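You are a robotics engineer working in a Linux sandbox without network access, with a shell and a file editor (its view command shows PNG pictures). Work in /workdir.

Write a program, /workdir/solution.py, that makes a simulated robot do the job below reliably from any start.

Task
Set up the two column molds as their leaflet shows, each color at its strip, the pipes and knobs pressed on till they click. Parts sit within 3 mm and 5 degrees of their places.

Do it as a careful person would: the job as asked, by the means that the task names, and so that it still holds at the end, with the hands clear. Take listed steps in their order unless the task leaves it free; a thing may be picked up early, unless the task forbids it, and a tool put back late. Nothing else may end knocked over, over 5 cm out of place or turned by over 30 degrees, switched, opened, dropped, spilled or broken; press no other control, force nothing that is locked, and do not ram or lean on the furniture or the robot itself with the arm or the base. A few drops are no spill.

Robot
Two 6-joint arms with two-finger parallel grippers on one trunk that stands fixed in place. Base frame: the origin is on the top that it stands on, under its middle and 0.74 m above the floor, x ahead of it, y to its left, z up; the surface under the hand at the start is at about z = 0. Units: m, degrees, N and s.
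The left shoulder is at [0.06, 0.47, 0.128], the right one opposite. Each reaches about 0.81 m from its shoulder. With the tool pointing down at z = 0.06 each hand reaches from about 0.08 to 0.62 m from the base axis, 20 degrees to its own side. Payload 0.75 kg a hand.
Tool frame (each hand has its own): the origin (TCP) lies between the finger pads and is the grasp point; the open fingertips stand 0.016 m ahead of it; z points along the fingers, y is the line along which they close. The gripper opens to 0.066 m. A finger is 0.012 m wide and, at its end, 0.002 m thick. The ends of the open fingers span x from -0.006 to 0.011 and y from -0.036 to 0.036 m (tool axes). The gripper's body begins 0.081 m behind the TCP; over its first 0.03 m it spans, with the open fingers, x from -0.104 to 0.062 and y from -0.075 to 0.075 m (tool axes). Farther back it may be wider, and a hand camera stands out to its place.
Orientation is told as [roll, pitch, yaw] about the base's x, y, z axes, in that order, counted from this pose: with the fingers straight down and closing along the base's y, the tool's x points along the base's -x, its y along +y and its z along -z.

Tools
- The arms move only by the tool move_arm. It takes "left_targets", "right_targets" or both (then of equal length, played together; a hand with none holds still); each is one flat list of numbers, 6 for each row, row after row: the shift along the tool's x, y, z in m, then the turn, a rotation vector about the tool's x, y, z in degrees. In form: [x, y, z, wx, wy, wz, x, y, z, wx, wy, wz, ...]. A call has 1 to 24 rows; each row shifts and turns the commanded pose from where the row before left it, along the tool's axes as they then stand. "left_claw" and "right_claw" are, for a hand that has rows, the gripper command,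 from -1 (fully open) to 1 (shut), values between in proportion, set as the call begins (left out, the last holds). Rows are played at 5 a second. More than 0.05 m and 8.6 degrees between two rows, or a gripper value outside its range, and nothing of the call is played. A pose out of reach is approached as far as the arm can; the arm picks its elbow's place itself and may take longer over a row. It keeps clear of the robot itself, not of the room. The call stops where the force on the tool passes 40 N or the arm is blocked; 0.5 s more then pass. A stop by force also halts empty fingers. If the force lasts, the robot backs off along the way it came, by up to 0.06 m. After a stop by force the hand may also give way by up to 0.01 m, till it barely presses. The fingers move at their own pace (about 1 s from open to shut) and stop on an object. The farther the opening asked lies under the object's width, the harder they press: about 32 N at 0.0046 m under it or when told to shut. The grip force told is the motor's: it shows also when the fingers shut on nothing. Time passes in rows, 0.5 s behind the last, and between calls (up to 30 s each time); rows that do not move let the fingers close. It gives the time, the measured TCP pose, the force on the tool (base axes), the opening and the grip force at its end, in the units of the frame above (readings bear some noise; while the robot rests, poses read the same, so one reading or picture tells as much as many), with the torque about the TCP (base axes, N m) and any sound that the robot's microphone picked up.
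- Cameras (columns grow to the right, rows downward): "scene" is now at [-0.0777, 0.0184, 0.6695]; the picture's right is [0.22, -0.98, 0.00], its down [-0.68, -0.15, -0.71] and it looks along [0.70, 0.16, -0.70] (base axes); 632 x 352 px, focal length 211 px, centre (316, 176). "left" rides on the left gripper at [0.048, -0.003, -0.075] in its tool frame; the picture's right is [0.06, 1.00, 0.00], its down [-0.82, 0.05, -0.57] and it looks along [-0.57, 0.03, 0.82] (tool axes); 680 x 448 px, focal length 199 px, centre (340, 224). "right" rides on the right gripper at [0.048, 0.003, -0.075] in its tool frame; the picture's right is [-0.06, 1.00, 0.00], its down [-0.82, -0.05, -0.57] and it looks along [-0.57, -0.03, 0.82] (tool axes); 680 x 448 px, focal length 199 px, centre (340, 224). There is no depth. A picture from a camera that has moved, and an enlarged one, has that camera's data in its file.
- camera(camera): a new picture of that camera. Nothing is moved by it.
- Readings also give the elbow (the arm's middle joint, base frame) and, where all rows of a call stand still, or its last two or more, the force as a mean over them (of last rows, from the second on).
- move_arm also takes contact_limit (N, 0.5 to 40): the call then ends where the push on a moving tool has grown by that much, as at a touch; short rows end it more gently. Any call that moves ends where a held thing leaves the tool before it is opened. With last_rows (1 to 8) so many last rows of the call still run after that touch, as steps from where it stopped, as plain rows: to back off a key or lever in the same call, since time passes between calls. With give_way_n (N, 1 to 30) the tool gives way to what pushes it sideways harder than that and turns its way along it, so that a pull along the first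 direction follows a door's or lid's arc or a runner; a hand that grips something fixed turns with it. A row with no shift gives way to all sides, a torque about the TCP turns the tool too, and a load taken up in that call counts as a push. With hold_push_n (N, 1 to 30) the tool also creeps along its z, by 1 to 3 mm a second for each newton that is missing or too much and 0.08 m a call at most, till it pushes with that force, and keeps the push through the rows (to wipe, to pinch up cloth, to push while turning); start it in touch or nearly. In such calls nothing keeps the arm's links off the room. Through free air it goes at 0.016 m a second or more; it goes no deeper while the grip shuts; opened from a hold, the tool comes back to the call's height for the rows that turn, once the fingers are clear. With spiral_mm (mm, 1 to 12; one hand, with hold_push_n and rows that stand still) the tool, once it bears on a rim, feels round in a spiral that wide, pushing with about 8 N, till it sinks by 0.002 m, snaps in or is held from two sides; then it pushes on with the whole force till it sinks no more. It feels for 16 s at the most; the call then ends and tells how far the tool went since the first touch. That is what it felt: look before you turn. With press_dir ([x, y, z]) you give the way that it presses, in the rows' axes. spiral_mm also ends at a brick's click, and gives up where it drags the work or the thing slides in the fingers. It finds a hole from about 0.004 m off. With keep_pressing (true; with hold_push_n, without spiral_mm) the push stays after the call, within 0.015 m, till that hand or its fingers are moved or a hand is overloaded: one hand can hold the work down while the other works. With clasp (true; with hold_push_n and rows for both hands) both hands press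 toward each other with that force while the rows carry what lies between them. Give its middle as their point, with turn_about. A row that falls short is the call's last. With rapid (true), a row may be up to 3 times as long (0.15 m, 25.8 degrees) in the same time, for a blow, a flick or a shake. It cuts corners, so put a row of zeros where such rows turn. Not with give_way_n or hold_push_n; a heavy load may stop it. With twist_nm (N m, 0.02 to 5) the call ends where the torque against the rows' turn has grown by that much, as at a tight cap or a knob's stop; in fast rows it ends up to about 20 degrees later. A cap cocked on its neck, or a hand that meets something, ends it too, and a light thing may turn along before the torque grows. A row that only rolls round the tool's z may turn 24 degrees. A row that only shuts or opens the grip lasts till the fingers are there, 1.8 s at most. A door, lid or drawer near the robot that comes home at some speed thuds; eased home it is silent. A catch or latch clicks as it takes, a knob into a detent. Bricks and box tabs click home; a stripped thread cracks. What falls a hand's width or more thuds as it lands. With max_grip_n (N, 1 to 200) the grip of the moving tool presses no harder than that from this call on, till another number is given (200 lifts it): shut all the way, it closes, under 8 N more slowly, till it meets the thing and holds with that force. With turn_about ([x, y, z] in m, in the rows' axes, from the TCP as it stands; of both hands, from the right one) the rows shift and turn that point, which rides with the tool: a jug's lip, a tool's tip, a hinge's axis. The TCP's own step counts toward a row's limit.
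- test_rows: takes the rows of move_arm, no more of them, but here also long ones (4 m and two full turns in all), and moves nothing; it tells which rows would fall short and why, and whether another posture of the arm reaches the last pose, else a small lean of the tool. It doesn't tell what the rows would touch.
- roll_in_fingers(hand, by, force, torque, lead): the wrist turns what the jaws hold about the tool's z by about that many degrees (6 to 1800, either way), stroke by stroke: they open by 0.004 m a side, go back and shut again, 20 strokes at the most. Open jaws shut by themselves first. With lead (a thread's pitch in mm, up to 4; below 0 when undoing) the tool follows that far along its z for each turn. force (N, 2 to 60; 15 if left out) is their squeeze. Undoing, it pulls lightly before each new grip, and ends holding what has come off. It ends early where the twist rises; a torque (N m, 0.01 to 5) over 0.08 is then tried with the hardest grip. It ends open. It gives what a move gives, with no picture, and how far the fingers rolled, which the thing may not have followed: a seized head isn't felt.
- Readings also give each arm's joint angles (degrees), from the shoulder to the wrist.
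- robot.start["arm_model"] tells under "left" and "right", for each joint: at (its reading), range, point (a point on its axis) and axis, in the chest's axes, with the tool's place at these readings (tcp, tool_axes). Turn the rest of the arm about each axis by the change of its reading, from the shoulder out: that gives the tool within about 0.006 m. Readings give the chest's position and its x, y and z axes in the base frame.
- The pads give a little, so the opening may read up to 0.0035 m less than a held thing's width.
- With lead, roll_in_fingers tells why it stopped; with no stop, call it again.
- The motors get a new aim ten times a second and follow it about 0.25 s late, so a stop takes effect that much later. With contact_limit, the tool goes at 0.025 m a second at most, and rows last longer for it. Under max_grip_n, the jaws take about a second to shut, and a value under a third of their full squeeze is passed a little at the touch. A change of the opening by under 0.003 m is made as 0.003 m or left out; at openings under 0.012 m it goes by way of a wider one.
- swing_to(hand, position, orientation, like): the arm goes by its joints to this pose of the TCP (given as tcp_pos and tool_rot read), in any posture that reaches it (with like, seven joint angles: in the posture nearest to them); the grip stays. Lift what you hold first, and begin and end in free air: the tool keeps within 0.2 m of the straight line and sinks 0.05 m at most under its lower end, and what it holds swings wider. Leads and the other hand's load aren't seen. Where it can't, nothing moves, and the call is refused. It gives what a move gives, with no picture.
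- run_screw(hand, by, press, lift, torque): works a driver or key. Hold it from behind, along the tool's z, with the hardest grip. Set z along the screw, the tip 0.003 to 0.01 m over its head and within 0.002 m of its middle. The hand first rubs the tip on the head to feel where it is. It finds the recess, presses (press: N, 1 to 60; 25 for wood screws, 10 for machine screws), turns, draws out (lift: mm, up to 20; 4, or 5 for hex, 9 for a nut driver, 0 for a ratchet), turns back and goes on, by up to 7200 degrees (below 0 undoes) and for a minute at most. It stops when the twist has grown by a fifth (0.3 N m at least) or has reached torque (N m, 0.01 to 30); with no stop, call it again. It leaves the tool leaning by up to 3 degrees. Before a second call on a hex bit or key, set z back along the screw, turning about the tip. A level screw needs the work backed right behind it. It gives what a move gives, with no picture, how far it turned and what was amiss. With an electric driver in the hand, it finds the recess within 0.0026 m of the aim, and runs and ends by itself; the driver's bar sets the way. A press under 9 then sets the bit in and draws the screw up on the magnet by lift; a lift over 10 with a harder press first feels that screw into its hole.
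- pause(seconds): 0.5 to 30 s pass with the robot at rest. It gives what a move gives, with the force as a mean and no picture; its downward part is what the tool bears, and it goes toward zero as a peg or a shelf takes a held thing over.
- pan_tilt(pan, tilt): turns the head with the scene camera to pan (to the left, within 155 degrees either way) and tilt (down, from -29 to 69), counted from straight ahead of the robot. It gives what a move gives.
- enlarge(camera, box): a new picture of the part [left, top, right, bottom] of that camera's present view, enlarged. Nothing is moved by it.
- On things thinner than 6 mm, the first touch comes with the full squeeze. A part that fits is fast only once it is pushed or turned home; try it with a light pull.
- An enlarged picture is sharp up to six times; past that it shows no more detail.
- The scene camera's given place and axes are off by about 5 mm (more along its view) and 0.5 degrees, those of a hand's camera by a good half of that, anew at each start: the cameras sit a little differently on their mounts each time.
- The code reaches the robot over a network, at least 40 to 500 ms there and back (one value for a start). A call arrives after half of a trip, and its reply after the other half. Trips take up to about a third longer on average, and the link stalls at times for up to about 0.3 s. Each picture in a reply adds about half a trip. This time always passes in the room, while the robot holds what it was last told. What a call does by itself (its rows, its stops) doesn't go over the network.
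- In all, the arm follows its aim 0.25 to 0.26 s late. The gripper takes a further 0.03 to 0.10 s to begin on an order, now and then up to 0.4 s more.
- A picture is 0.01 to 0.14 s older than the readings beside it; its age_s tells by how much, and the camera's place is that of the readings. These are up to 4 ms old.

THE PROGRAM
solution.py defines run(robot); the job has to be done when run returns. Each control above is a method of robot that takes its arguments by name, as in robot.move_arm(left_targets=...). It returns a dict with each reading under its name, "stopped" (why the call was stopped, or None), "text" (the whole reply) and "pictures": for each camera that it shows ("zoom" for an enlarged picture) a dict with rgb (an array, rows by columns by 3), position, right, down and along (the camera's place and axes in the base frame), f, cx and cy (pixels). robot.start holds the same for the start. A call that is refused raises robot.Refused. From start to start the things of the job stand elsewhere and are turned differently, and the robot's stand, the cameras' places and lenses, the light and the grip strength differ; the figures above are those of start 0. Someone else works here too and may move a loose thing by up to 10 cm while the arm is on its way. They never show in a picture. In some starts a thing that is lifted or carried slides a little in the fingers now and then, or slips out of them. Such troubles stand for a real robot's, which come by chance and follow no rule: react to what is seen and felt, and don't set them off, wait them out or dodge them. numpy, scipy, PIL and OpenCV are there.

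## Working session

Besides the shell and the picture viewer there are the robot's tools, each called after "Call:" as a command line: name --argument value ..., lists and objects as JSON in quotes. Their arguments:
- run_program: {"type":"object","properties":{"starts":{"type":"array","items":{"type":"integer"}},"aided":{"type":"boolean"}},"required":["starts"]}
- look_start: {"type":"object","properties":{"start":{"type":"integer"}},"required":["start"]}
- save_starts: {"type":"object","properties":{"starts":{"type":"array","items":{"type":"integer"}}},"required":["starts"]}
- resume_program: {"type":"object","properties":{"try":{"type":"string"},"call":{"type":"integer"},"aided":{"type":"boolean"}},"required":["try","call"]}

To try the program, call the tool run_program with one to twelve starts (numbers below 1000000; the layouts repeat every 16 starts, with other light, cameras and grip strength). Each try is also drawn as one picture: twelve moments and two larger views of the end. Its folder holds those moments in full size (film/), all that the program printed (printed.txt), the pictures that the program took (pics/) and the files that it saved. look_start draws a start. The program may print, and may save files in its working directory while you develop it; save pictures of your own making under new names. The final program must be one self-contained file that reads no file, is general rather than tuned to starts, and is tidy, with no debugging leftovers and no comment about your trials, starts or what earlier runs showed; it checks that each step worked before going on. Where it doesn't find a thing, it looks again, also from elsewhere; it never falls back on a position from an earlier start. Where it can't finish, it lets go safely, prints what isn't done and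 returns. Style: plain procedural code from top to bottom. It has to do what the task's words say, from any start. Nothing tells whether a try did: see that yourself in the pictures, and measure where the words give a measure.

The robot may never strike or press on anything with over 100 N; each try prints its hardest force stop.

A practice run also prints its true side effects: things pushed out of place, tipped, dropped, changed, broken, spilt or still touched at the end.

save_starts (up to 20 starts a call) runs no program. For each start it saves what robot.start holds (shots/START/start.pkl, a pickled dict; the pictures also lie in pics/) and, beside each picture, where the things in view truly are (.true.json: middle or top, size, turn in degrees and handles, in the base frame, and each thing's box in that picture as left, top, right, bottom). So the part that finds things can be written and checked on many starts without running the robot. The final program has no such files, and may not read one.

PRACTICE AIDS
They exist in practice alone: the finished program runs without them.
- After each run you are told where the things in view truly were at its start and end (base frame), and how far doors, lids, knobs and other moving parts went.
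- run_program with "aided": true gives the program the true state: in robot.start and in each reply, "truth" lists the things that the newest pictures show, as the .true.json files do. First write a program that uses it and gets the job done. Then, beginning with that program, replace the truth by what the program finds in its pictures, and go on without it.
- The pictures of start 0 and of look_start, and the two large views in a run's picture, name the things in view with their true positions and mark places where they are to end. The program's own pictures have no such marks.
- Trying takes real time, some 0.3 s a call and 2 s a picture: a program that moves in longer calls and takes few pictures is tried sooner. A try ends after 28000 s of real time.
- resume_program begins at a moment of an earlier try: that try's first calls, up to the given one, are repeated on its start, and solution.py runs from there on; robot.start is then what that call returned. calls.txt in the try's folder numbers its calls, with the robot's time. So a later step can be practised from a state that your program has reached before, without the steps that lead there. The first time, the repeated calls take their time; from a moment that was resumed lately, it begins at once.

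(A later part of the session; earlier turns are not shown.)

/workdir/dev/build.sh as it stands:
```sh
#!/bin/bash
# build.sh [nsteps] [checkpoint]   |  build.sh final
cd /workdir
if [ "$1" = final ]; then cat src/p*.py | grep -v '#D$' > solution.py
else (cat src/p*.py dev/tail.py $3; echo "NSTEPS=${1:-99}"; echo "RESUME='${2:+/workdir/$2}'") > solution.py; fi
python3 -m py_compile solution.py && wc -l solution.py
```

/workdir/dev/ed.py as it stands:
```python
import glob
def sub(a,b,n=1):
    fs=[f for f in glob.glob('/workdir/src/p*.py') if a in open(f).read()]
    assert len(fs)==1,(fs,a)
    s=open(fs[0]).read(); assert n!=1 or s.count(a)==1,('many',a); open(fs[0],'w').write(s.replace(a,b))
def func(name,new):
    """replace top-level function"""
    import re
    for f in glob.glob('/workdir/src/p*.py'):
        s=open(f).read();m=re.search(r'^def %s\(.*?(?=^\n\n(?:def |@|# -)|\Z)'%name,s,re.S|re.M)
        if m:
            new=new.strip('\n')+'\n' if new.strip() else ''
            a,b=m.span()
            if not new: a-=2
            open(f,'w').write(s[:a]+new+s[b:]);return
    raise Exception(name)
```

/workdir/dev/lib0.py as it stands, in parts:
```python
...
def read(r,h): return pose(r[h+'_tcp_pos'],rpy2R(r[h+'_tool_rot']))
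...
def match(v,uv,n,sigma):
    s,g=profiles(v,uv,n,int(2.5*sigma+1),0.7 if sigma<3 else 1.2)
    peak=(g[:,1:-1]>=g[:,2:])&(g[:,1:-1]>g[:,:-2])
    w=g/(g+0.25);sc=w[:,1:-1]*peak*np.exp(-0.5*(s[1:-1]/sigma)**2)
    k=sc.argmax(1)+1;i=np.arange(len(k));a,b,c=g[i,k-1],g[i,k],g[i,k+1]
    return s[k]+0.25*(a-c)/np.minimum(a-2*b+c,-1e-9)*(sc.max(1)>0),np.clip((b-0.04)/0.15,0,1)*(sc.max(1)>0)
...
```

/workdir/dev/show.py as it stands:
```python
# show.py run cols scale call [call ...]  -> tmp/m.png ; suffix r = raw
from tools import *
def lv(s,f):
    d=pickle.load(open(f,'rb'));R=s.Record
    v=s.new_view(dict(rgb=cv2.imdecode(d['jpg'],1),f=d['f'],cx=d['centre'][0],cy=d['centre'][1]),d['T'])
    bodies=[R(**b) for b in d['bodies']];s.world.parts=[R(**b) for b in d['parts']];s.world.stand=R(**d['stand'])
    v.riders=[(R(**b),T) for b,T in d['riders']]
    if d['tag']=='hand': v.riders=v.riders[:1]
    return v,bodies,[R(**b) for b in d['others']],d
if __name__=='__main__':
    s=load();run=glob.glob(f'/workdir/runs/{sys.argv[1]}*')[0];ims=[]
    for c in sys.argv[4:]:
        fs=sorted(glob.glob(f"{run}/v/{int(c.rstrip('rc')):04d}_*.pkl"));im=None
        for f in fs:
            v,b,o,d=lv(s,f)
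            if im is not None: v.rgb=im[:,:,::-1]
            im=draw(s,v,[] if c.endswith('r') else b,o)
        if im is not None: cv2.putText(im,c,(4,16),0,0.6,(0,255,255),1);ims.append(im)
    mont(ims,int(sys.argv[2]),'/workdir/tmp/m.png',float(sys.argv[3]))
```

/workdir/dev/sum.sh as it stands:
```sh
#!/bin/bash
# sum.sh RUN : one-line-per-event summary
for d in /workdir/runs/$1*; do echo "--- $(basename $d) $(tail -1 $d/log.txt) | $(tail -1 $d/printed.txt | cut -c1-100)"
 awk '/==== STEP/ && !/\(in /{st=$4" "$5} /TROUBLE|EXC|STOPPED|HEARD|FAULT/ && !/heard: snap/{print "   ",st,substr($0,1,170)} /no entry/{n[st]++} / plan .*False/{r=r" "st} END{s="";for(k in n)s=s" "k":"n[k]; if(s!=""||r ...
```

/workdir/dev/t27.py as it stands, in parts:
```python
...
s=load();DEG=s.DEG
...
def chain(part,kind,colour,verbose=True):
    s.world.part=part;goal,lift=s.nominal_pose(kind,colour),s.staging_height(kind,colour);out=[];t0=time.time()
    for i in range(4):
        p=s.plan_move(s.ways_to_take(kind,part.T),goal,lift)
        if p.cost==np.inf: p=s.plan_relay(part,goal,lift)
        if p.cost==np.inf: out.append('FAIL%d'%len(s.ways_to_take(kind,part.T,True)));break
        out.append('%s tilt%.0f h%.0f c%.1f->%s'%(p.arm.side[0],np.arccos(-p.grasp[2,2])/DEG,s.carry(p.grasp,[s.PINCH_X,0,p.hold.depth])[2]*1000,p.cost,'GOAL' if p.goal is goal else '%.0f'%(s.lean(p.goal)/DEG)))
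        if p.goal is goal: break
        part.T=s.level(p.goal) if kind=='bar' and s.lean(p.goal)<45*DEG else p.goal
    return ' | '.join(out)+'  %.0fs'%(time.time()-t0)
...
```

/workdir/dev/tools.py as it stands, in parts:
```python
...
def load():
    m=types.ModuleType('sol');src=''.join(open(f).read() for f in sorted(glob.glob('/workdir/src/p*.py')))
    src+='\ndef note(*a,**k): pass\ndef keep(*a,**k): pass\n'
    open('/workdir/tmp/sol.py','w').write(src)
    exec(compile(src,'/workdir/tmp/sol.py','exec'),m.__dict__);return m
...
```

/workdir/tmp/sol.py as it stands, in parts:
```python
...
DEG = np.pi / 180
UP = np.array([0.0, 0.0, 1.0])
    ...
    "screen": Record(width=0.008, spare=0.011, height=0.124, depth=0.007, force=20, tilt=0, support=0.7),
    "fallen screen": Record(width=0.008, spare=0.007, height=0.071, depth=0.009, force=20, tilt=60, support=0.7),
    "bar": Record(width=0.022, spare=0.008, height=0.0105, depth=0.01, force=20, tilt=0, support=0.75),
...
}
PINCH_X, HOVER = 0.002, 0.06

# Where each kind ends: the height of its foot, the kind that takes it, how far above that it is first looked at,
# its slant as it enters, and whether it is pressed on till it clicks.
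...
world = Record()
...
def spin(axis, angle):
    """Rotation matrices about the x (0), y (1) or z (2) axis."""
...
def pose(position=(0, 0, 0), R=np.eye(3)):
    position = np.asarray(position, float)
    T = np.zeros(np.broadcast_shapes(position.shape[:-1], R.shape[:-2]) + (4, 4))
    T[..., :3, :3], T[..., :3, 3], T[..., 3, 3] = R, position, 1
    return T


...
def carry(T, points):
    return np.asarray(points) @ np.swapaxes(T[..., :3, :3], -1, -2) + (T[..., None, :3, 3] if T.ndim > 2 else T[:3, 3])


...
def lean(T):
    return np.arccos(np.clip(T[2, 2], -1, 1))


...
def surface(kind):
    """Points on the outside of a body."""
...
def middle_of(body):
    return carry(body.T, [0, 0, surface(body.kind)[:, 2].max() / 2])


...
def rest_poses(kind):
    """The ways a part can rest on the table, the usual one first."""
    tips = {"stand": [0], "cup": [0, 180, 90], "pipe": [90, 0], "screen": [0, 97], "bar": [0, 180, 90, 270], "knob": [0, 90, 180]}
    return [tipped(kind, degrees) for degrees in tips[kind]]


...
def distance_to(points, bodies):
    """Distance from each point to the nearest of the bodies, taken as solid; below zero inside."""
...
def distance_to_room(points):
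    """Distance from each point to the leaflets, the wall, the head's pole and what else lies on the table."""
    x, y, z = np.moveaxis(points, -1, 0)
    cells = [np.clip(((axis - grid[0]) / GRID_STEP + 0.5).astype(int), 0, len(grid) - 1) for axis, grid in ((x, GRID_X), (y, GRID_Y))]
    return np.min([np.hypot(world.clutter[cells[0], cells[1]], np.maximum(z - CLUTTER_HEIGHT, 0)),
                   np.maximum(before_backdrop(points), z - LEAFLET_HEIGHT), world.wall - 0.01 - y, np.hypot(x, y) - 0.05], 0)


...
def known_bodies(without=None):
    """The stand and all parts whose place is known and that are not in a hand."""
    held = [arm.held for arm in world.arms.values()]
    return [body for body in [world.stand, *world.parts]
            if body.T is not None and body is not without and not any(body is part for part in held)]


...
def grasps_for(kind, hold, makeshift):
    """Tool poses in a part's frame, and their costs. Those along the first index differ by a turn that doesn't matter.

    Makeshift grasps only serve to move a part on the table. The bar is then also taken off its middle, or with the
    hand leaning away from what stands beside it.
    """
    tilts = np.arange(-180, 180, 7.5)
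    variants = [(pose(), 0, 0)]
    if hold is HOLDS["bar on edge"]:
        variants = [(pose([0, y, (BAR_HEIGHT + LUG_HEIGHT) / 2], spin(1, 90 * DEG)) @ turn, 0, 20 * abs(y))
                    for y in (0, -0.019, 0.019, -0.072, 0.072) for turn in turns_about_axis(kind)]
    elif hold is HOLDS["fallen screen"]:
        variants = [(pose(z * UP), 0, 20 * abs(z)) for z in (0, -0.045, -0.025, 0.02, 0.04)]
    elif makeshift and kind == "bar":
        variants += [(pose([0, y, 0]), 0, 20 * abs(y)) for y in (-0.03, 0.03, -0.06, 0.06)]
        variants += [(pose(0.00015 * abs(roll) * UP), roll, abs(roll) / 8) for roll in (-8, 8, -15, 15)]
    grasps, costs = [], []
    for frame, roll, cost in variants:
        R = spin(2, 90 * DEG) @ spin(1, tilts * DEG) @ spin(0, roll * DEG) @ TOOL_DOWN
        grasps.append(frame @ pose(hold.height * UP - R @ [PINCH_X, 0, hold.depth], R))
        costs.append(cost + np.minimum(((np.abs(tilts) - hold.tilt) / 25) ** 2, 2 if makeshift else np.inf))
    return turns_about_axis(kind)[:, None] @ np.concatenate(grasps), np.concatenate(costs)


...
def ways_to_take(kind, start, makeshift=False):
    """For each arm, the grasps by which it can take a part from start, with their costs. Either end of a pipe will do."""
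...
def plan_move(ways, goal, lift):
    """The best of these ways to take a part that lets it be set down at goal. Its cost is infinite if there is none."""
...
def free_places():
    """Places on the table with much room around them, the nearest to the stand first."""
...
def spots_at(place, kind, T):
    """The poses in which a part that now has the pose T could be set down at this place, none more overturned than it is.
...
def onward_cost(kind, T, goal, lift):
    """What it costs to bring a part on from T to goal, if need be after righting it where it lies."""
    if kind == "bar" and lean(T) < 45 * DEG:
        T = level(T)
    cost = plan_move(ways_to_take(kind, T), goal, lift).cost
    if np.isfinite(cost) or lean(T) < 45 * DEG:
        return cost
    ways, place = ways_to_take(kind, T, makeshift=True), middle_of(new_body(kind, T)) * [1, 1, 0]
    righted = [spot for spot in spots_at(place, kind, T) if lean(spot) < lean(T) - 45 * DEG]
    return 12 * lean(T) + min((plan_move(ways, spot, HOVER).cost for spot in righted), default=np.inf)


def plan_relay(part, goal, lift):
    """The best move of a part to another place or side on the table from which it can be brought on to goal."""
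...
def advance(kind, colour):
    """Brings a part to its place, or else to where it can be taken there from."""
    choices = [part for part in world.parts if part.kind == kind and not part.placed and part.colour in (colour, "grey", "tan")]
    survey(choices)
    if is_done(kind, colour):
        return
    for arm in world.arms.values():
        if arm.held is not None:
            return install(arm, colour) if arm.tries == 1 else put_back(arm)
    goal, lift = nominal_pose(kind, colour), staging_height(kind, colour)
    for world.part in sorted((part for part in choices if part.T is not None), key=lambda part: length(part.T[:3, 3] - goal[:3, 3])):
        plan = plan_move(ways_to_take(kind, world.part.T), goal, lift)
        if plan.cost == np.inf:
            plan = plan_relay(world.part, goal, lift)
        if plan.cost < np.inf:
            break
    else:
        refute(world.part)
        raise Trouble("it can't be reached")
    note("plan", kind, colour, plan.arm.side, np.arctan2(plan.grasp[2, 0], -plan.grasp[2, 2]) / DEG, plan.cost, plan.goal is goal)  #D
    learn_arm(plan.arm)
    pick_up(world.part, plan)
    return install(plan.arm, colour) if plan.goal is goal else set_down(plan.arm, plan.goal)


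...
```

```bash
cd /workdir/dev && python3 - <<'EOF'
from ed import *
sub('''"fallen screen": Record(width=0.008, spare=0.007, height=0.071, depth=0.009,''','''"fallen screen": Record(width=0.008, spare=0.007, height=0.071, depth=0.011,''')
sub('''        variants += [(pose(0.00015 * abs(roll) * UP), roll, abs(roll) / 8) for roll in (-8, 8, -15, 15)]
''','''        variants += [(pose(0.00015 * abs(roll) * UP), roll, abs(roll) / 8) for roll in (-8, 8, -15, 15)]
    elif makeshift and kind in ("cup", "knob"):
        variants += [(pose((surface(kind)[:, 2].max() - 2 * hold.height) * UP), 0, 0.5)]
''')
EOF
cat > t29.py <<'EOF'
from t27 import *
import sys
rng=np.random.default_rng(int(sys.argv[1]));kinds=sys.argv[2].split(',');N=int(sys.argv[3])
runs=sorted(glob.glob('/workdir/runs/028_*')+glob.glob('/workdir/runs/020_*'))
n=0
while n<N:
    r=rng.choice(runs);kind=rng.choice(kinds);col=None if kind=='bar' else rng.choice(['blue','pink'])
    try: w=pickle.load(open(f'{r}/cp_{kind}_{col}.pkl','rb'))[0]
    except Exception: continue
    vars(s.world).update(w)
    if s.world.stand.T is None: continue
    for p in s.world.parts: vars(p).setdefault('refuted',[])
    c=[p for p in s.world.parts if p.kind==kind and not p.placed and p.T is not None and p.colour in(col,'grey','tan')]
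    if not c: continue
    x=c[0];s.world.part=x
    rests=s.rest_poses(kind);k=rng.integers(len(rests))
    if kind=='screen':k=1 if rng.random()<.8 else 0
    if kind=='bar' and k==1: continue
    for i in range(100):
        u=rng.random();place=(s.middle_of(x)*(1-u)+u*s.world.stand.T[:3,3]+rng.normal(size=3)*0.05)*[1,1,0]
        T=s.pose(place,s.spin(2,rng.random()*6.28))@rests[k];pts=s.carry(T,s.surface(kind))
        if min(s.distance_to(pts,s.known_bodies(x)).min(),s.distance_to_room(pts).min())>0.001:break
    x.T=T;n+=1
    print(r[-11:],kind,col,place[:2].round(3),round(s.lean(T)/DEG),'gap%.0f'%(1000*s.distance_to(pts,s.known_bodies(x)).min()),chain(x,kind,col),flush=True)
EOF
cd .. && dev/build.sh && cd dev && (OMP_NUM_THREADS=1 timeout 550 python3 t29.py 1 cup,pipe,knob 30 > ../tmp/a.txt & OMP_NUM_THREADS=1 timeout 550 python3 t29.py 2 screen,bar 20 > ../tmp/b.txt; wait; cat ../tmp/a.txt ../tmp/b.txt)
```

```text
1890 solution.py
028_start26 screen blue [0.294 0.045] 0 gap12 l tilt8 h124 c0.2->GOAL  1s
028_start21 bar None [0.477 0.018] 90 gap14 l tilt90 h10 c27.2->90 | l tilt90 h10 c7.3->37 | l tilt0 h10 c0.4->GOAL  46s
/020_start5 bar None [0.466 0.052] 0 gap8 l tilt15 h11 c2.7->GOAL  0s
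/020_start9 bar None [0.403 0.135] 0 gap10 l tilt30 h10 c5.5->GOAL  0s
028_start17 bar None [0.368 0.237] 90 gap27 l tilt90 h10 c9.7->37 | l tilt0 h10 c0.6->GOAL  26s
028_start11 screen blue [ 0.252 -0.049] 97 gap39 l tilt60 h71 c1.8->0 | l tilt8 h124 c0.2->GOAL  18s
/028_start4 screen pink [0.291 0.194] 97 gap16 l tilt60 h111 c25.6->GOAL  1s
020_start10 screen pink [0.471 0.253] 0 gap59 l tilt0 h124 c0.0->GOAL  1s
028_start26 screen blue [ 0.329 -0.092] 97 gap39 l tilt60 h71 c2.2->0 | l tilt8 h124 c0.3->GOAL  10s
020_start13 screen pink [0.358 0.258] 97 gap10 l tilt60 h26 c5.3->0 | l tilt0 h124 c0.0->GOAL  12s
020_start10 screen blue [ 0.36  -0.077] 97 gap39 r tilt60 h46 c4.1->0 | r tilt30 h124 c1.7->GOAL  11s
020_start14 screen blue [ 0.326 -0.051] 0 gap92 l tilt15 h124 c0.4->GOAL  1s
028_start21 screen pink [0.257 0.186] 97 gap26 l tilt60 h111 c25.5->GOAL  1s
028_start31 screen blue [0.302 0.211] 97 gap26 l tilt60 h111 c25.4->GOAL  1s
028_start17 screen blue [0.175 0.016] 97 gap67 l tilt60 h71 c2.0->0 | l tilt15 h124 c0.4->GOAL  16s
/028_start4 bar None [0.463 0.109] 0 gap26 l tilt0 h10 c1.5->GOAL  0s
/020_start9 screen blue [ 0.281 -0.164] 97 gap104 l tilt60 h71 c1.8->0 | l tilt23 h124 c1.1->GOAL  11s
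020_start14 screen blue [ 0.261 -0.009] 97 gap36 l tilt60 h26 c6.5->0 | l tilt0 h124 c0.0->GOAL  38s
028_start21 screen blue [0.235 0.043] 97 gap24 l tilt60 h46 c5.2->0 | r tilt30 h124 c2.1->GOAL  12s
/020_start9 bar None [ 0.388 -0.035] 0 gap40 r tilt52 h10 c24.8->GOAL  0sTraceback (most recent call last):
  File "/workdir/dev/t29.py", line 24, in <module>
    print(r[-11:],kind,col,place[:2].round(3),round(s.lean(T)/DEG),'gap%.0f'%(1000*s.distance_to(pts,s.known_bodies(x)).min()),chain(x,kind,col),flush=True)
                                                                                                                               ~~~~~^^^^^^^^^^^^
  File "/workdir/dev/t27.py", line 11, in chain
    p=s.plan_move(s.ways_to_take(kind,part.T),goal,lift)
                  ~~~~~~~~~~~~~~^^^^^^^^^^^^^
  File "/workdir/tmp/sol.py", line 1024, in ways_to_take
    costs += 0.5 * world.setbacks * world.random.random(costs.shape)
                   ^^^^^^^^^^^^^^
AttributeError: 'types.SimpleNamespace' object has no attribute 'setbacks'
```

```bash
cd /workdir && grep -h " plan " runs/028_*/log.txt runs/020_*/log.txt runs/019_*/log.txt runs/018_*/log.txt | awk '{print $3, $(NF-1), $NF}' | sort -k2 -n -r | head -30 | tr '\n' ';'
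```

```text
pipe 12.15 True;pipe 6.85 False;pipe 6.34 True;pipe 6.34 False;bar 6.28 False;pipe 6.21 False;pipe 5.95 False;bar 5.92 False;bar 5.80 True;pipe 5.73 False;cup 5.71 True;bar 5.68 False;pipe 5.60 False;pipe 5.60 False;pipe 5.55 False;cup 5.49 True;pipe 5.36 False;pipe 5.00 False;bar 4.97 False;pipe 4.85 False;pipe 4.80 False;pipe 4.62 True;pipe 4.62 True;pipe 4.61 True;pipe 4.60 False;pipe 4.42 True;cup 4.41 True;bar 4.27 False;cup 4.22 True;pipe 4.13 False;
```

```bash
cd /workdir/dev && python3 - <<'EOF'
from ed import *
sub('''    if np.isfinite(cost) or lean(T) < 45 * DEG:
        return cost
''','''    if cost < AWKWARD or lean(T) < 45 * DEG:
        return cost
''')
sub('''    return 12 * lean(T) + min((plan_move(ways, spot, HOVER).cost for spot in righted), default=np.inf)
''','''    return min([cost] + [12 * lean(T) + plan_move(ways, spot, HOVER).cost for spot in righted])
''')
func('plan_relay','''
def plan_for(part, goal, lift):
    """The best move of a part to goal or, if that is awkward, to another place or side from which it can be brought on."""
    best = plan_move(ways_to_take(part.kind, part.T), goal, lift)
    ways = ways_to_take(part.kind, part.T, makeshift=True) if best.cost > AWKWARD else []
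    for count, place in enumerate(free_places()[::3]):
        if not ways or best.cost < 6 + 3 * max(count - 3, 0):
            break
        for spot in spots_at(place, part.kind, part.T):
            plan = plan_move(ways, spot, HOVER)
            if plan.cost < best.cost:
                plan.cost += onward_cost(part.kind, spot, goal, lift)
                best = plan if plan.cost < best.cost else best
    return best
''')
sub('''        plan = plan_move(ways_to_take(kind, world.part.T), goal, lift)
        if plan.cost == np.inf:
            plan = plan_relay(world.part, goal, lift)
''','''        plan = plan_for(world.part, goal, lift)
''')
sub('''PINCH_X, HOVER = 0.002, 0.06
''','''PINCH_X, HOVER = 0.002, 0.06
AWKWARD = 10
''')
t=open('t27.py').read()
t=t.replace('''        p=s.plan_move(s.ways_to_take(kind,part.T),goal,lift)
        if p.cost==np.inf: p=s.plan_relay(part,goal,lift)
''','''        p=s.plan_for(part,goal,lift)
''')
open('t27.py','w').write(t)
t=open('t29.py').read().replace("vars(s.world).update(w)","vars(s.world).update(w,setbacks=0)")
open('t29.py','w').write(t)
EOF
cd .. && dev/build.sh && cd dev && (OMP_NUM_THREADS=1 timeout 550 python3 t29.py 1 cup,pipe,knob 36 > ../tmp/a.txt & OMP_NUM_THREADS=1 timeout 550 python3 t29.py 3 screen,screen,bar 22 > ../tmp/b.txt; wait; cat ../tmp/a.txt ../tmp/b.txt)
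```

```text
1890 solution.py
/020_start9 pipe pink [0.314 0.286] 0 gap74 l tilt52 h58 c1.3->GOAL  1s
020_start14 pipe pink [0.456 0.327] 0 gap71 l tilt52 h58 c1.3->GOAL  1s
/020_start9 knob blue [ 0.145 -0.005] 90 gap119 r tilt90 h12 c8.6->90 | l tilt38 h12 c5.6->GOAL  11s
/020_start5 cup pink [ 0.273 -0.01 ] 90 gap31 r tilt52 h18 c8.2->0 | l tilt15 h18 c3.8->GOAL  38s
/028_start4 pipe pink [ 0.471 -0.156] 0 gap102 l tilt60 h58 c6.4->GOAL  1s
028_start11 knob pink [0.3   0.105] 180 gap15 l tilt128 h8 c14.5->90 | l tilt52 h12 c8.5->GOAL  16s
028_start31 pipe pink [ 0.422 -0.056] 0 gap40 l tilt52 h58 c2.0->GOAL  1s
020_start15 knob pink [0.305 0.108] 90 gap8 FAIL0  1s
020_start12 knob pink [0.216 0.153] 0 gap45 l tilt0 h12 c0.2->GOAL  1s
/020_start9 knob pink [0.298 0.272] 180 gap74 l tilt142 h8 c13.0->90 | r tilt45 h12 c7.0->GOAL  16s
020_start15 knob blue [0.308 0.088] 180 gap6 r tilt128 h8 c13.6->90 | l tilt45 h12 c7.0->GOAL  18s
028_start17 pipe blue [ 0.395 -0.029] 90 gap12 r tilt60 h58 c2.4->GOAL  0s
020_start12 knob blue [ 0.253 -0.042] 0 gap49 l tilt0 h12 c0.0->GOAL  1s
/028_start4 knob blue [0.143 0.109] 0 gap100 l tilt8 h12 c0.3->GOAL  1s
028_start26 pipe blue [ 0.457 -0.035] 90 gap15 l tilt60 h58 c1.3->GOAL  0s
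/020_start5 knob blue [0.161 0.116] 90 gap93 l tilt90 h12 c9.3->90 | l tilt38 h12 c6.2->GOAL  9s
028_start31 cup pink [0.261 0.123] 90 gap12 l tilt52 h18 c6.5->0 | l tilt0 h18 c1.8->GOAL  13s
028_start21 knob blue [0.292 0.004] 180 gap22 r tilt128 h8 c12.2->90 | l tilt38 h12 c5.6->GOAL  15s
020_start12 cup pink [0.076 0.211] 0 gap113 l tilt0 h18 c2.2->GOAL  1s
028_start22 cup pink [0.279 0.184] 90 gap28 l tilt52 h18 c6.0->0 | l tilt0 h18 c1.8->GOAL  7s
020_start12 knob pink [0.25  0.054] 0 gap11 l tilt30 h12 c2.2->GOAL  1s
/028_start4 cup pink [0.431 0.169] 180 gap7 l tilt142 h6 c28.6->90 | r tilt52 h18 c6.4->0 | l tilt0 h18 c1.8->GOAL  62s
020_start10 cup pink [ 0.166 -0.066] 180 gap46 l tilt135 h6 c27.6->90 | l tilt52 h18 c7.1->0 | l tilt0 h18 c1.8->GOAL  86s
028_start22 knob pink [0.257 0.041] 0 gap55 l tilt0 h12 c0.2->GOAL  1s
020_start15 pipe pink [ 0.448 -0.063] 90 gap57 r tilt52 h58 c3.5->0 | l tilt38 h58 c1.6->GOAL  4s
028_start26 cup pink [ 0.082 -0.062] 0 gap125 l tilt15 h18 c4.1->GOAL  1s
020_start15 knob blue [ 0.311 -0.023] 0 gap24 l tilt8 h12 c0.8->GOAL  1s
/020_start5 knob pink [0.225 0.127] 0 gap93 l tilt0 h12 c0.0->GOAL  1s
028_start26 cup pink [0.272 0.046] 0 gap27 l tilt0 h18 c1.9->GOAL  1s
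/028_start4 cup pink [0.422 0.213] 180 gap11 l tilt142 h6 c28.2->90 | r tilt52 h18 c6.4->0 | l tilt0 h18 c1.8->GOAL  65s
020_start10 pipe pink [0.422 0.259] 90 gap14 l tilt60 h58 c1.3->GOAL  0s
028_start22 knob blue [0.292 0.136] 180 gap20 r tilt128 h8 c11.6->90 | l tilt38 h12 c5.7->GOAL  12s
020_start15 knob pink [0.249 0.037] 90 gap61 r tilt90 h12 c8.5->90 | l tilt38 h12 c5.7->GOAL  10s
020_start10 knob blue [ 0.337 -0.003] 90 gap1 FAIL0  1s
028_start21 pipe blue [0.441 0.223] 0 gap24 l tilt52 h58 c1.7->GOAL  1s
/020_start5 cup pink [ 0.4   -0.019] 0 gap5 l tilt8 h18 c2.8->GOAL  1s
028_start23 screen blue [ 0.363 -0.013] 0 gap3 l tilt15 h124 c0.4->GOAL  1s
028_start22 bar None [ 0.432 -0.048] 0 gap33 r tilt0 h10 c3.1->0 | l tilt15 h11 c2.1->GOAL  1s
028_start26 screen blue [ 0.341 -0.098] 0 gap95 r tilt30 h124 c1.8->GOAL  1s
020_start13 screen pink [0.453 0.184] 0 gap31 l tilt0 h124 c0.0->GOAL  1s
020_start12 screen pink [0.148 0.274] 97 gap92 l tilt52 h46 c4.7->0 | l tilt0 h124 c0.0->GOAL  9s
020_start12 bar None [0.43  0.093] 90 gap28 l tilt90 h10 c8.8->37 | l tilt0 h10 c0.2->GOAL  16s
028_start22 screen pink [ 0.167 -0.068] 97 gap11 r tilt60 h46 c2.3->0 | l tilt0 h124 c0.0->GOAL  15s
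028_start21 bar None [0.452 0.154] 90 gap34 l tilt90 h10 c8.5->37 | l tilt0 h10 c0.4->GOAL  9s
020_start12 screen pink [0.367 0.273] 97 gap59 l tilt52 h46 c4.8->0 | l tilt0 h124 c0.0->GOAL  9s
028_start11 screen blue [0.256 0.004] 97 gap3 l tilt60 h71 c1.8->0 | l tilt8 h124 c0.2->GOAL  17s
028_start23 screen pink [0.448 0.197] 97 gap26 l tilt60 h71 c4.7->0 | l tilt30 h124 c1.8->GOAL  6s
/020_start9 screen blue [ 0.282 -0.116] 97 gap105 r tilt60 h71 c2.5->0 | l tilt23 h124 c1.1->GOAL  14s
028_start22 bar None [0.463 0.062] 90 gap9 l tilt90 h10 c7.9->37 | l tilt0 h10 c0.4->GOAL  10s
/028_start4 bar None [0.436 0.047] 0 gap19 r tilt15 h10 c4.7->0 | l tilt0 h10 c0.2->GOAL  0s
020_start12 screen pink [0.18  0.265] 97 gap79 l tilt52 h71 c3.2->0 | l tilt0 h124 c0.0->GOAL  9s
/020_start5 screen pink [0.252 0.136] 0 gap35 l tilt0 h124 c0.0->GOAL  1s
020_start10 screen pink [0.348 0.347] 97 gap115 l tilt60 h71 c2.6->0 | l tilt30 h124 c1.8->GOAL  7s
020_start10 screen pink [0.435 0.14 ] 97 gap17 l tilt128 h26 c24.9->97 | r tilt60 h71 c2.7->0 | l tilt30 h124 c1.8->GOAL  94s
020_start14 screen blue [0.232 0.091] 0 gap21 l tilt0 h124 c0.0->GOAL  1s
/028_start4 screen blue [ 0.304 -0.008] 97 gap13 r tilt60 h46 c4.2->0 | l tilt15 h124 c0.4->GOAL  16s
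/028_start4 bar None [0.441 0.088] 0 gap9 l tilt8 h12 c5.8->0 | l tilt0 h10 c0.2->GOAL  0s
028_start21 screen blue [0.279 0.156] 97 gap1 l tilt60 h111 c5.6->0 | l tilt23 h124 c1.0->GOAL  17s
```

```bash
cd /workdir && dev/sum.sh 029_start19; grep -n "search pipe" runs/029_start19/log.txt | head -40
```

```text
--- 029_start19 691 END clock 1061.00 real 1322 | Not done: pink screen, bar, blue knob, pink knob
    (pipe blue) 125 TROUBLE it was not where it had been seen
    (pipe blue) 134 TROUBLE it was not where it had been seen
    (pipe blue) 148 TROUBLE it was not where it had been seen
    (pipe blue) 162 TROUBLE it was not where it had been seen
    (pipe blue) 174 TROUBLE it was not where it had been seen
    (pipe blue) 189 TROUBLE it was not where it had been seen
    (pipe blue) 203 TROUBLE it was not where it had been seen
    (pipe blue) 221 FAULT pipe 0.00
    (pipe blue) 222 TROUBLE it slipped out of the fingers
    (pipe pink) 282 FAULT pipe 0.080
    (pipe pink) 284 HEARD heard: thud
    (pipe pink) 284 TROUBLE it slipped out of the fingers
    (pipe pink) 295 TROUBLE it was not where it had been seen
    (pipe pink) 340 STOPPED stopped in row 2 (left hand): the force on the tool passed its limit at 40 N (the readings are from after the stop); the commanded pose is now the measured on
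    (pipe pink) 347 STOPPED stopped in row 2 (left hand): the force on the tool passed its limit at 42 N (the readings are from after the stop); the commanded pose is now the measured on
    (pipe pink) 348 STOPPED stopped in row 13 (left hand): the force on the tool passed its limit at 40 N (the readings are from after the stop); the commanded pose is now the measured o
    (pipe pink) 350 TROUBLE it doesn't click
    (pipe pink) 356 TROUBLE it can't be set down as it is held
    (pipe pink) 376 TROUBLE it was not where it had been seen
    (screen blue) 439 TROUBLE it was not where it had been seen
    (screen blue) 483 STOPPED stopped in row 12 (left hand): the held thing left the tool; the commanded pose is now the measured one
    (screen blue) 483 TROUBLE it slipped out of the fingers
    (screen pink) 497 TROUBLE it was not where it had been seen
    (screen pink) 506 TROUBLE it was not where it had been seen
    (screen pink) 524 FAULT screen 0.00
    (screen pink) 525 TROUBLE it slipped out of the fingers
    (screen pink) 531 TROUBLE it can't be reached
    (screen pink) 538 TROUBLE it can't be reached
    (screen pink) 545 TROUBLE it can't be reached
    (screen pink) 552 TROUBLE it can't be reached
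    (screen pink) 601 TROUBLE it was not where it had been seen
    (screen pink) 657 TROUBLE it can't be found
    (screen pink) 691 TROUBLE it can't be reached
    misses (pipe pink):2 relays (pipe blue)
22:18 search pipe grey [0.430 -0.106 0.024] 90.01 0.81 0.81 67.31
23:19 search pipe grey [0.452 -0.355 0.025] 90.00 0.404 0.578 0.629
24:20 search pipe grey [0.505 0.287 0.025] 90.00 0.602 0.602 32.94
150:131 search pipe grey [0.430 -0.106 0.024] 90.00 0.651 0.80 41.78
158:140 search pipe grey [0.430 -0.106 0.024] 90.00 0.498 0.80 16.26
159:141 search pipe grey [0.452 -0.360 0.025] 90.00 0.384 0.578 -2.49
160:142 search pipe grey [0.444 -0.126 0.025] 90.00 0.434 0.434 5.64
161:143 search pipe grey [0.418 -0.084 0.050] 0.001 0.268 0.287 -22.72
162:144 search pipe grey [0.441 -0.131 0.050] 0.002 0.149 0.191 -41.69
163:145 search pipe grey [0.371 -0.096 0.050] 0.001 0.168 0.255 -40.96
171:154 search pipe grey [0.430 -0.106 0.024] 90.00 0.349 0.80 -8.49
172:155 search pipe grey [0.452 -0.356 0.025] 90.00 0.368 0.554 -4.97
173:156 search pipe grey [0.444 -0.126 0.025] 90.00 0.442 0.442 6.84
174:157 search pipe grey [0.418 -0.084 0.050] 0.002 0.264 0.284 -23.37
175:158 search pipe grey [0.443 -0.132 0.050] 0.001 0.131 0.181 -44.66
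176:159 search pipe grey [0.371 -0.096 0.050] 0.001 0.176 0.272 -39.50
184:168 search pipe grey [0.452 -0.360 0.025] 90.00 0.396 0.589 -0.566
185:169 search pipe grey [0.505 0.287 0.025] 90.00 0.459 0.609 9.69
186:170 search pipe grey [0.452 -0.345 0.025] 90.00 0.328 0.504 -11.16
187:171 search pipe grey [0.481 0.277 0.050] 0.031 0.92 0.92 81.47
194:179 search pipe grey [0.430 -0.106 0.024] 90.01 0.348 0.80 -8.67
195:180 search pipe grey [0.452 -0.360 0.025] 90.00 0.397 0.605 -0.385
196:181 search pipe grey [0.444 -0.126 0.025] 90.00 0.295 0.445 -17.22
197:182 search pipe grey [0.418 -0.084 0.050] 0.003 0.271 0.291 -22.19
198:183 search pipe grey [0.440 -0.131 0.050] 0.004 0.160 0.202 -39.92
199:184 search pipe grey [0.372 -0.096 0.050] 0.002 0.179 0.272 -39.01
209:195 search pipe grey [0.430 -0.106 0.024] 90.00 0.337 0.79 -10.47
210:196 search pipe grey [0.452 -0.360 0.025] 90.00 0.389 0.589 -1.62
211:197 search pipe grey [0.444 -0.126 0.025] 90.00 0.284 0.434 -19.02
212:198 search pipe grey [0.418 -0.084 0.050] 0.006 0.252 0.270 -25.41
213:199 search pipe grey [0.481 0.277 0.050] 0.034 0.94 0.94 84.83
214:200 search pipe grey [0.430 -0.106 0.024] 90.00 0.81 0.81 68.51
222:209 search pipe grey [0.430 -0.106 0.024] 90.00 0.648 0.80 41.18
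242:228 search pipe grey [0.434 -0.107 0.024] 90.00 0.79 0.79 64.91
312:291 search pipe grey [0.452 -0.355 0.025] 90.00 0.392 0.558 -1.25
313:292 search pipe grey [0.488 0.181 0.025] 90.00 0.92 0.92 86.03
323:302 search pipe grey [0.452 -0.360 0.025] 90.00 0.389 0.589 -1.64
324:303 search pipe grey [0.488 0.181 0.025] 90.00 0.73 0.88 53.90
399:373 search pipe grey [0.490 0.187 0.017] 89.66 0.78 0.78 40.44
400:373 search pipe grey [0.483 0.185 0.025] 90.01 0.85 0.85 57.38
```

```bash
cd /workdir && sed -n 136,200p runs/029_start19/log.txt | grep -v search | cut -c1-200; ls runs/029_start19/v | sed -n 20,75p | tr '\n' ' '; grep -n "calibrated" runs/029_start19/log.txt | cut -c1-200
```

```text
114 lowered [-0.5 -0.5 1.1] [-1.2 1.1 2.3]
117   glide [-0.179 -0.233 0.143] [0.5 -0.4 2.1]
118 sight [-0.199 -0.349 -0.059] [-1.6 -0.6 -1.1] ((stand 277 0.97) (cup 208 0.99) (cup 76 1.00))
118 placed cup pink [-0.72 -0.03 0.07] 0.014 0.99
118 ==== STEP (pipe blue) clock 173.00 real 173
119   travel 1 [-0.023 -0.059 -0.226] [0.3 1.8 1.4]
122 follow [-0.000 -0.000 0.000 0.000 -0.000 -0.000] 1.00
122 plan pipe blue left 60.00 0.96 True
124   travel 2 [0.337 0.036 -0.146] [-1.3 1.4 -2.2]
125 look pipe [-0.0 -0.0 -2.5] [2.0 -11.6 -1.3] 0.437 199
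125 TROUBLE it was not where it had been seen
126   glide [-0.200 0.061 0.113] [0.70 -0.61 -0.45]
127   travel 1 [0.032 0.302 -0.007] [-0.27 -0.81 0.00]
130 follow [-0.000 -0.000 0.000 0.000 -0.000 0.000] 1.00
131 plan pipe blue left 52.50 1.30 True
133   travel 2 [0.096 0.049 -0.139] [0.8 1.3 0.2]
134 look pipe [0.0 0.0 -2.1] [-4.3 -3.6 -1.6] 0.438 153
134 TROUBLE it was not where it had been seen
135   glide [-0.220 -0.197 0.219] [0.9 -0.3 6.0]
136   travel 1 [0.009 -0.209 -0.036] [1.0 0.3 -0.6]
139 follow [-0.000 -0.000 0.000 0.000 -0.000 0.000] 0.99
145 plan pipe blue left 52.50 1.39 True
147   travel 2 [0.148 0.306 0.065] [-0.0 1.8 -1.3]
148 look pipe [0.0 0.0 -2.1] [-3.1 -5.0 -1.5] 0.421 152
148 TROUBLE it was not where it had been seen
149   glide [0.034 -0.339 0.240] [1.2 0.2 -0.7]
150   travel 1 [-0.121 0.002 -0.292] [0.9 -1.2 0.1]
153 follow [-0.000 -0.000 0.000 0.000 -0.000 0.000] 0.99
159 plan pipe blue left 97.50 8.15 False
161   travel 1 [0.044 0.386 -0.230] [-0.6 -0.5 -1.9]
162 look pipe [0.0 -0.0 2.4] [2.9 7.6 -0.6] 0.282 174
162 TROUBLE it was not where it had been seen
163   glide [-0.121 -0.013 0.213] [0.335 -0.121 0.592]
164   travel 1 [-0.067 -0.147 -0.112] [-0.83 -0.26 0.88]
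167 follow [-0.000 -0.000 0.000 0.000 -0.000 0.000] 0.99
171 plan pipe blue left 52.50 2.44 True
173   travel 2 [0.282 -0.113 0.029] [-1.0 1.7 -1.4]
174 look pipe [0.0 0.0 -3.9] [-10.2 -5.8 0.4] 0.347 150
174 TROUBLE it was not where it had been seen
175   travel 2 [-0.116 0.363 -0.355] [-0.3 -0.7 -1.2]
178 follow [-0.000 -0.000 0.000 0.000 -0.000 0.000] 0.99
184 plan pipe blue left 52.50 2.06 True
0036_sight.pkl 0039_sight.pkl 0042_look.pkl 0044_look.pkl 0047_look.pkl 0051_hand.pkl 0053_hand.pkl 0053_sight.pkl 0055_hand.pkl 0055_sight.pkl 0058_hand.pkl 0064_sight.pkl 0068_overview.pkl 0070_sight.pkl 0071_sight.pkl 0074_sight.pkl 0075_sight.pkl 0078_sight.pkl 0079_sight.pkl 0082_sight.pkl 0083_sight.pkl 0086_sight.pkl 0088_sight.pkl 0090_sight.pkl 0092_sight.pkl 0095_look.pkl 0097_look.pkl 0100_look.pkl 0104_hand.pkl 0106_hand.pkl 0106_sight.pkl 0108_hand.pkl 0108_sight.pkl 0113_hand.pkl 0118_sight.pkl 0122_overview.pkl 0125_look.pkl 0131_overview.pkl 0131_search.pkl 0134_look.pkl 0140_search.pkl 0145_overview.pkl 0148_look.pkl 0156_search.pkl 0159_overview.pkl 0162_look.pkl 0169_search.pkl 0171_overview.pkl 0171_search.pkl 0174_look.pkl 0184_overview.pkl 0187_look.pkl 0189_look.pkl 0199_search.pkl 0200_overview.pkl 0200_search.pkl 34:25 calibrated right 1 [0.3 0.6 -0.2 -3.4 -1.3 1.2 -0.0 -0.1 0.0] [-7.4 2.6 -0.7] [0.088 -0.019 0.012] [0.007 0.040 0.017] 0.373
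38:28 calibrated right 2 [0.8 -0.1 0.2 -3.4 -0.9 1.7 -0.1 -0.2 0.0] [-2.2 4.7 -2.1] [0.203 -0.105 0.010] [0.231 0.119 0.131] 0.436
42:31 calibrated right 3 [0.8 0.1 0.0 -3.7 -0.9 2.0 -0.1 -0.2 0.0] [-2.3 4.2 -1.9] [-0.009 -0.059 -0.003] [0.434 0.240 0.179] 0.432
45:34 calibrated right 4 [0.8 0.1 -0.0 -3.7 -0.9 2.0 -0.1 -0.2 0.0] [-2.5 4.1 -1.9] [-0.018 -0.054 -0.016] [0.510 0.330 0.169] 0.406
48:36 calibrated right 5 [0.8 0.1 0.1 -3.7 -0.9 2.0 -0.1 -0.2 0.0] [-2.4 4.4 -1.9] [-0.027 -0.051 -0.029] [0.565 0.418 0.231] 0.397
51:39 calibrated right 6 [0.8 0.1 0.0 -3.7 -0.8 2.0 -0.1 -0.2 0.0] [-2.5 4.1 -1.9] [-0.008 -0.062 -0.020] [0.580 0.362 0.262] 0.390
90:75 calibrated left 1 [-1.3 1.3 -1.1 -0.3 6.1 1.0 0.0 -0.1 0.0] [-13.4 -8.8 0.7] [0.112 0.008 -0.025] [0.001 0.062 -0.053] 0.642
94:79 calibrated left 2 [-2.7 4.5 -0.8 3.1 1.0 1.1 -0.6 -0.6 0.0] [-8.9 -4.3 20.8] [0.371 -0.291 -0.052] [-0.51 0.23 -0.75] 2.29
98:83 calibrated left 3 [-1.7 6.3 -3.4 4.7 1.3 2.8 -0.6 -0.6 0.0] [-11.4 7.8 17.2] [-0.48 0.69 0.19] [0.6 -1.4 -0.5] 2.50
103:88 calibrated left 4 [-2.8 5.7 -1.8 3.8 1.4 2.0 -0.8 -1.2 0.0] [-7.4 -1.6 18.3] [0.020 0.553 0.211] [0.3 -1.5 -0.3] 2.53
106:90 calibrated left 5 [-2.4 5.1 -1.7 3.6 1.3 2.6 -0.9 -1.2 0.0] [-6.2 -1.1 16.0] [0.190 0.405 0.193] [0.4 -1.4 -0.7] 2.53
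109:92 calibrated left 6 [-2.2 4.7 -1.7 3.6 1.5 3.2 -1.5 -1.0 0.0] [-4.7 -0.3 11.4] [-0.314 0.596 0.219] [-0.3 -1.6 -0.9] 2.56
```

```bash
cd /workdir && python3 - <<'EOF'
import glob,re,collections
M=collections.defaultdict(list)
for f in sorted(glob.glob('runs/0[12][089]_*/log.txt')):
    for l in open(f):
        if ' plan ' in l: break
        m=re.match(r'\d+ search (\w+) (\w+) \[(.*?)\] (\S+) (\S+) (\S+) (\S+)',l)
        if m: M[m[1]].append((float(m[5]),float(m[7]),float(m[4])))
for k,v in M.items(): print(k,len(v),sorted(round(x[0],2) for x in v))
EOF
```

```text
stand 36 [0.92, 0.95, 0.96, 0.97, 0.97, 0.97, 0.98, 0.98, 0.98, 0.99, 0.99, 0.99, 0.99, 0.99, 0.99, 0.99, 0.99, 0.99, 0.99, 0.99, 1.0, 1.0, 1.0, 1.0, 1.0, 1.0, 1.0, 1.0, 1.0, 1.0, 1.0, 1.0, 1.0, 1.0, 1.0, 1.0]
screen 119 [0.0, 0.04, 0.06, 0.09, 0.12, 0.14, 0.15, 0.16, 0.16, 0.24, 0.37, 0.39, 0.39, 0.42, 0.43, 0.44, 0.44, 0.44, 0.46, 0.46, 0.47, 0.47, 0.48, 0.49, 0.51, 0.51, 0.51, 0.51, 0.53, 0.53, 0.56, 0.57, 0.57, 0.58, 0.58, 0.58, 0.59, 0.62, 0.62, 0.62, 0.62, 0.63, 0.64, 0.66, 0.66, 0.67, 0.67, 0.72, 0.72, 0.77, 0.88, 0.9, 0.9, 0.92, 0.93, 0.93, 0.93, 0.93, 0.93, 0.94, 0.94, 0.95, 0.95, 0.96, 0.96, 0.96, 0.96, 0.96, 0.96, 0.96, 0.97, 0.97, 0.97, 0.97, 0.97, 0.97, 0.97, 0.97, 0.97, 0.97, 0.97, 0.97, 0.97, 0.98, 0.98, 0.98, 0.98, 0.98, 0.98, 0.98, 0.98, 0.98, 0.99, 0.99, 0.99, 0.99, 0.99, 0.99, 0.99, 0.99, 0.99, 0.99, 0.99, 0.99, 0.99, 0.99, 0.99, 0.99, 0.99, 0.99, 0.99, 0.99, 0.99, 1.0, 1.0, 1.0, 1.0, 1.0, 1.0]
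knob 216 [0.31, 0.32, 0.37, 0.4, 0.41, 0.41, 0.42, 0.42, 0.43, 0.44, 0.45, 0.46, 0.46, 0.47, 0.47, 0.47, 0.48, 0.48, 0.48, 0.48, 0.49, 0.49, 0.49, 0.49, 0.5, 0.5, 0.5, 0.51, 0.51, 0.51, 0.51, 0.51, 0.51, 0.52, 0.52, 0.53, 0.53, 0.53, 0.54, 0.54, 0.54, 0.55, 0.55, 0.55, 0.55, 0.55, 0.55, 0.56, 0.56, 0.59, 0.59, 0.6, 0.61, 0.62, 0.62, 0.62, 0.63, 0.63, 0.63, 0.63, 0.64, 0.64, 0.64, 0.65, 0.65, 0.65, 0.65, 0.66, 0.67, 0.67, 0.67, 0.67, 0.68, 0.68, 0.68, 0.68, 0.68, 0.69, 0.69, 0.69, 0.7, 0.7, 0.7, 0.7, 0.7, 0.7, 0.7, 0.7, 0.71, 0.71, 0.71, 0.71, 0.71, 0.71, 0.71, 0.71, 0.71, 0.71, 0.72, 0.72, 0.72, 0.72, 0.73, 0.73, 0.73, 0.73, 0.73, 0.73, 0.73, 0.74, 0.74, 0.74, 0.75, 0.75, 0.75, 0.75, 0.75, 0.76, 0.76, 0.76, 0.76, 0.77, 0.78, 0.78, 0.78, 0.78, 0.78, 0.78, 0.78, 0.79, 0.79, 0.79, 0.79, 0.8, 0.8, 0.8, 0.8, 0.8, 0.82, 0.83, 0.84, 0.86, 0.86, 0.92, 0.96, 0.97, 0.97, 0.98, 1.0, 1.0, 1.0, 1.0, 1.0, 1.0, 1.0, 1.0, 1.0, 1.0, 1.0, 1.0, 1.0, 1.0, 1.0, 1.0, 1.0, 1.0, 1.0, 1.0, 1.0, 1.0, 1.0, 1.0, 1.0, 1.0, 1.0, 1.0, 1.0, 1.0, 1.0, 1.0, 1.0, 1.0, 1.0, 1.0, 1.0, 1.0, 1.0, 1.0, 1.0, 1.0, 1.0, 1.0, 1.0, 1.0, 1.0, 1.0, 1.0, 1.0, 1.0, 1.0, 1.0, 1.0, 1.0, 1.0, 1.0, 1.0, 1.0, 1.0, 1.0, 1.0, 1.0, 1.0, 1.0, 1.0, 1.0, 1.0]
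bar 124 [0.3, 0.3, 0.31, 0.32, 0.34, 0.34, 0.35, 0.36, 0.39, 0.4, 0.4, 0.41, 0.41, 0.41, 0.42, 0.42, 0.43, 0.44, 0.44, 0.47, 0.47, 0.47, 0.48, 0.48, 0.49, 0.49, 0.51, 0.52, 0.55, 0.55, 0.55, 0.56, 0.56, 0.56, 0.56, 0.57, 0.58, 0.58, 0.58, 0.58, 0.58, 0.59, 0.6, 0.6, 0.6, 0.6, 0.6, 0.61, 0.61, 0.62, 0.62, 0.64, 0.65, 0.65, 0.67, 0.67, 0.68, 0.69, 0.69, 0.69, 0.7, 0.7, 0.73, 0.73, 0.74, 0.74, 0.74, 0.75, 0.76, 0.79, 0.8, 0.82, 0.83, 0.83, 0.83, 0.84, 0.84, 0.84, 0.84, 0.84, 0.84, 0.85, 0.85, 0.86, 0.86, 0.86, 0.86, 0.86, 0.86, 0.86, 0.87, 0.87, 0.87, 0.87, 0.87, 0.87, 0.87, 0.88, 0.88, 0.88, 0.88, 0.88, 0.88, 0.88, 0.89, 0.89, 0.89, 0.9, 0.9, 0.91, 0.91, 0.92, 0.93, 0.94, 0.94, 0.95, 0.96, 0.97, 0.98, 0.98, 0.98, 0.98, 0.99, 1.0]
pipe 77 [0.33, 0.35, 0.4, 0.45, 0.55, 0.55, 0.6, 0.63, 0.64, 0.64, 0.66, 0.68, 0.69, 0.7, 0.71, 0.72, 0.72, 0.73, 0.73, 0.73, 0.73, 0.74, 0.74, 0.74, 0.75, 0.75, 0.76, 0.76, 0.77, 0.77, 0.77, 0.78, 0.79, 0.79, 0.79, 0.79, 0.8, 0.8, 0.8, 0.81, 0.81, 0.81, 0.81, 0.81, 0.82, 0.82, 0.82, 0.82, 0.82, 0.82, 0.83, 0.83, 0.83, 0.83, 0.83, 0.84, 0.84, 0.84, 0.84, 0.85, 0.85, 0.85, 0.86, 0.86, 0.87, 0.88, 0.89, 0.89, 0.89, 0.9, 0.9, 0.91, 0.91, 0.92, 0.93, 0.96, 0.96]
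cup 188 [0.39, 0.4, 0.42, 0.43, 0.44, 0.45, 0.45, 0.45, 0.46, 0.46, 0.47, 0.47, 0.48, 0.48, 0.48, 0.48, 0.48, 0.5, 0.5, 0.51, 0.51, 0.51, 0.51, 0.51, 0.51, 0.52, 0.53, 0.53, 0.53, 0.53, 0.54, 0.56, 0.56, 0.57, 0.57, 0.58, 0.59, 0.59, 0.6, 0.61, 0.62, 0.64, 0.7, 0.73, 0.87, 0.87, 0.88, 0.88, 0.88, 0.89, 0.89, 0.89, 0.89, 0.9, 0.9, 0.9, 0.9, 0.9, 0.9, 0.9, 0.91, 0.91, 0.91, 0.91, 0.91, 0.91, 0.91, 0.91, 0.92, 0.92, 0.92, 0.92, 0.92, 0.92, 0.92, 0.92, 0.92, 0.92, 0.92, 0.92, 0.92, 0.92, 0.92, 0.92, 0.92, 0.93, 0.93, 0.93, 0.93, 0.93, 0.93, 0.93, 0.93, 0.93, 0.93, 0.93, 0.94, 0.94, 0.94, 0.94, 0.94, 0.94, 0.94, 0.94, 0.94, 0.94, 0.94, 0.95, 0.95, 0.95, 0.95, 0.95, 0.95, 0.95, 0.95, 0.95, 0.95, 0.95, 0.95, 0.95, 0.95, 0.95, 0.95, 0.95, 0.96, 0.96, 0.96, 0.96, 0.96, 0.96, 0.96, 0.96, 0.96, 0.96, 0.96, 0.96, 0.96, 0.96, 0.96, 0.96, 0.96, 0.96, 0.96, 0.96, 0.97, 0.97, 0.97, 0.97, 0.97, 0.97, 0.97, 0.97, 0.97, 0.97, 0.97, 0.97, 0.97, 0.97, 0.97, 0.97, 0.97, 0.97, 0.98, 0.98, 0.98, 0.98, 0.98, 0.98, 0.98, 0.98, 0.98, 0.98, 0.98, 0.99, 0.99, 0.99, 0.99, 0.99, 0.99, 0.99, 0.99, 0.99, 0.99, 0.99, 0.99, 0.99, 0.99, 1.0]
```

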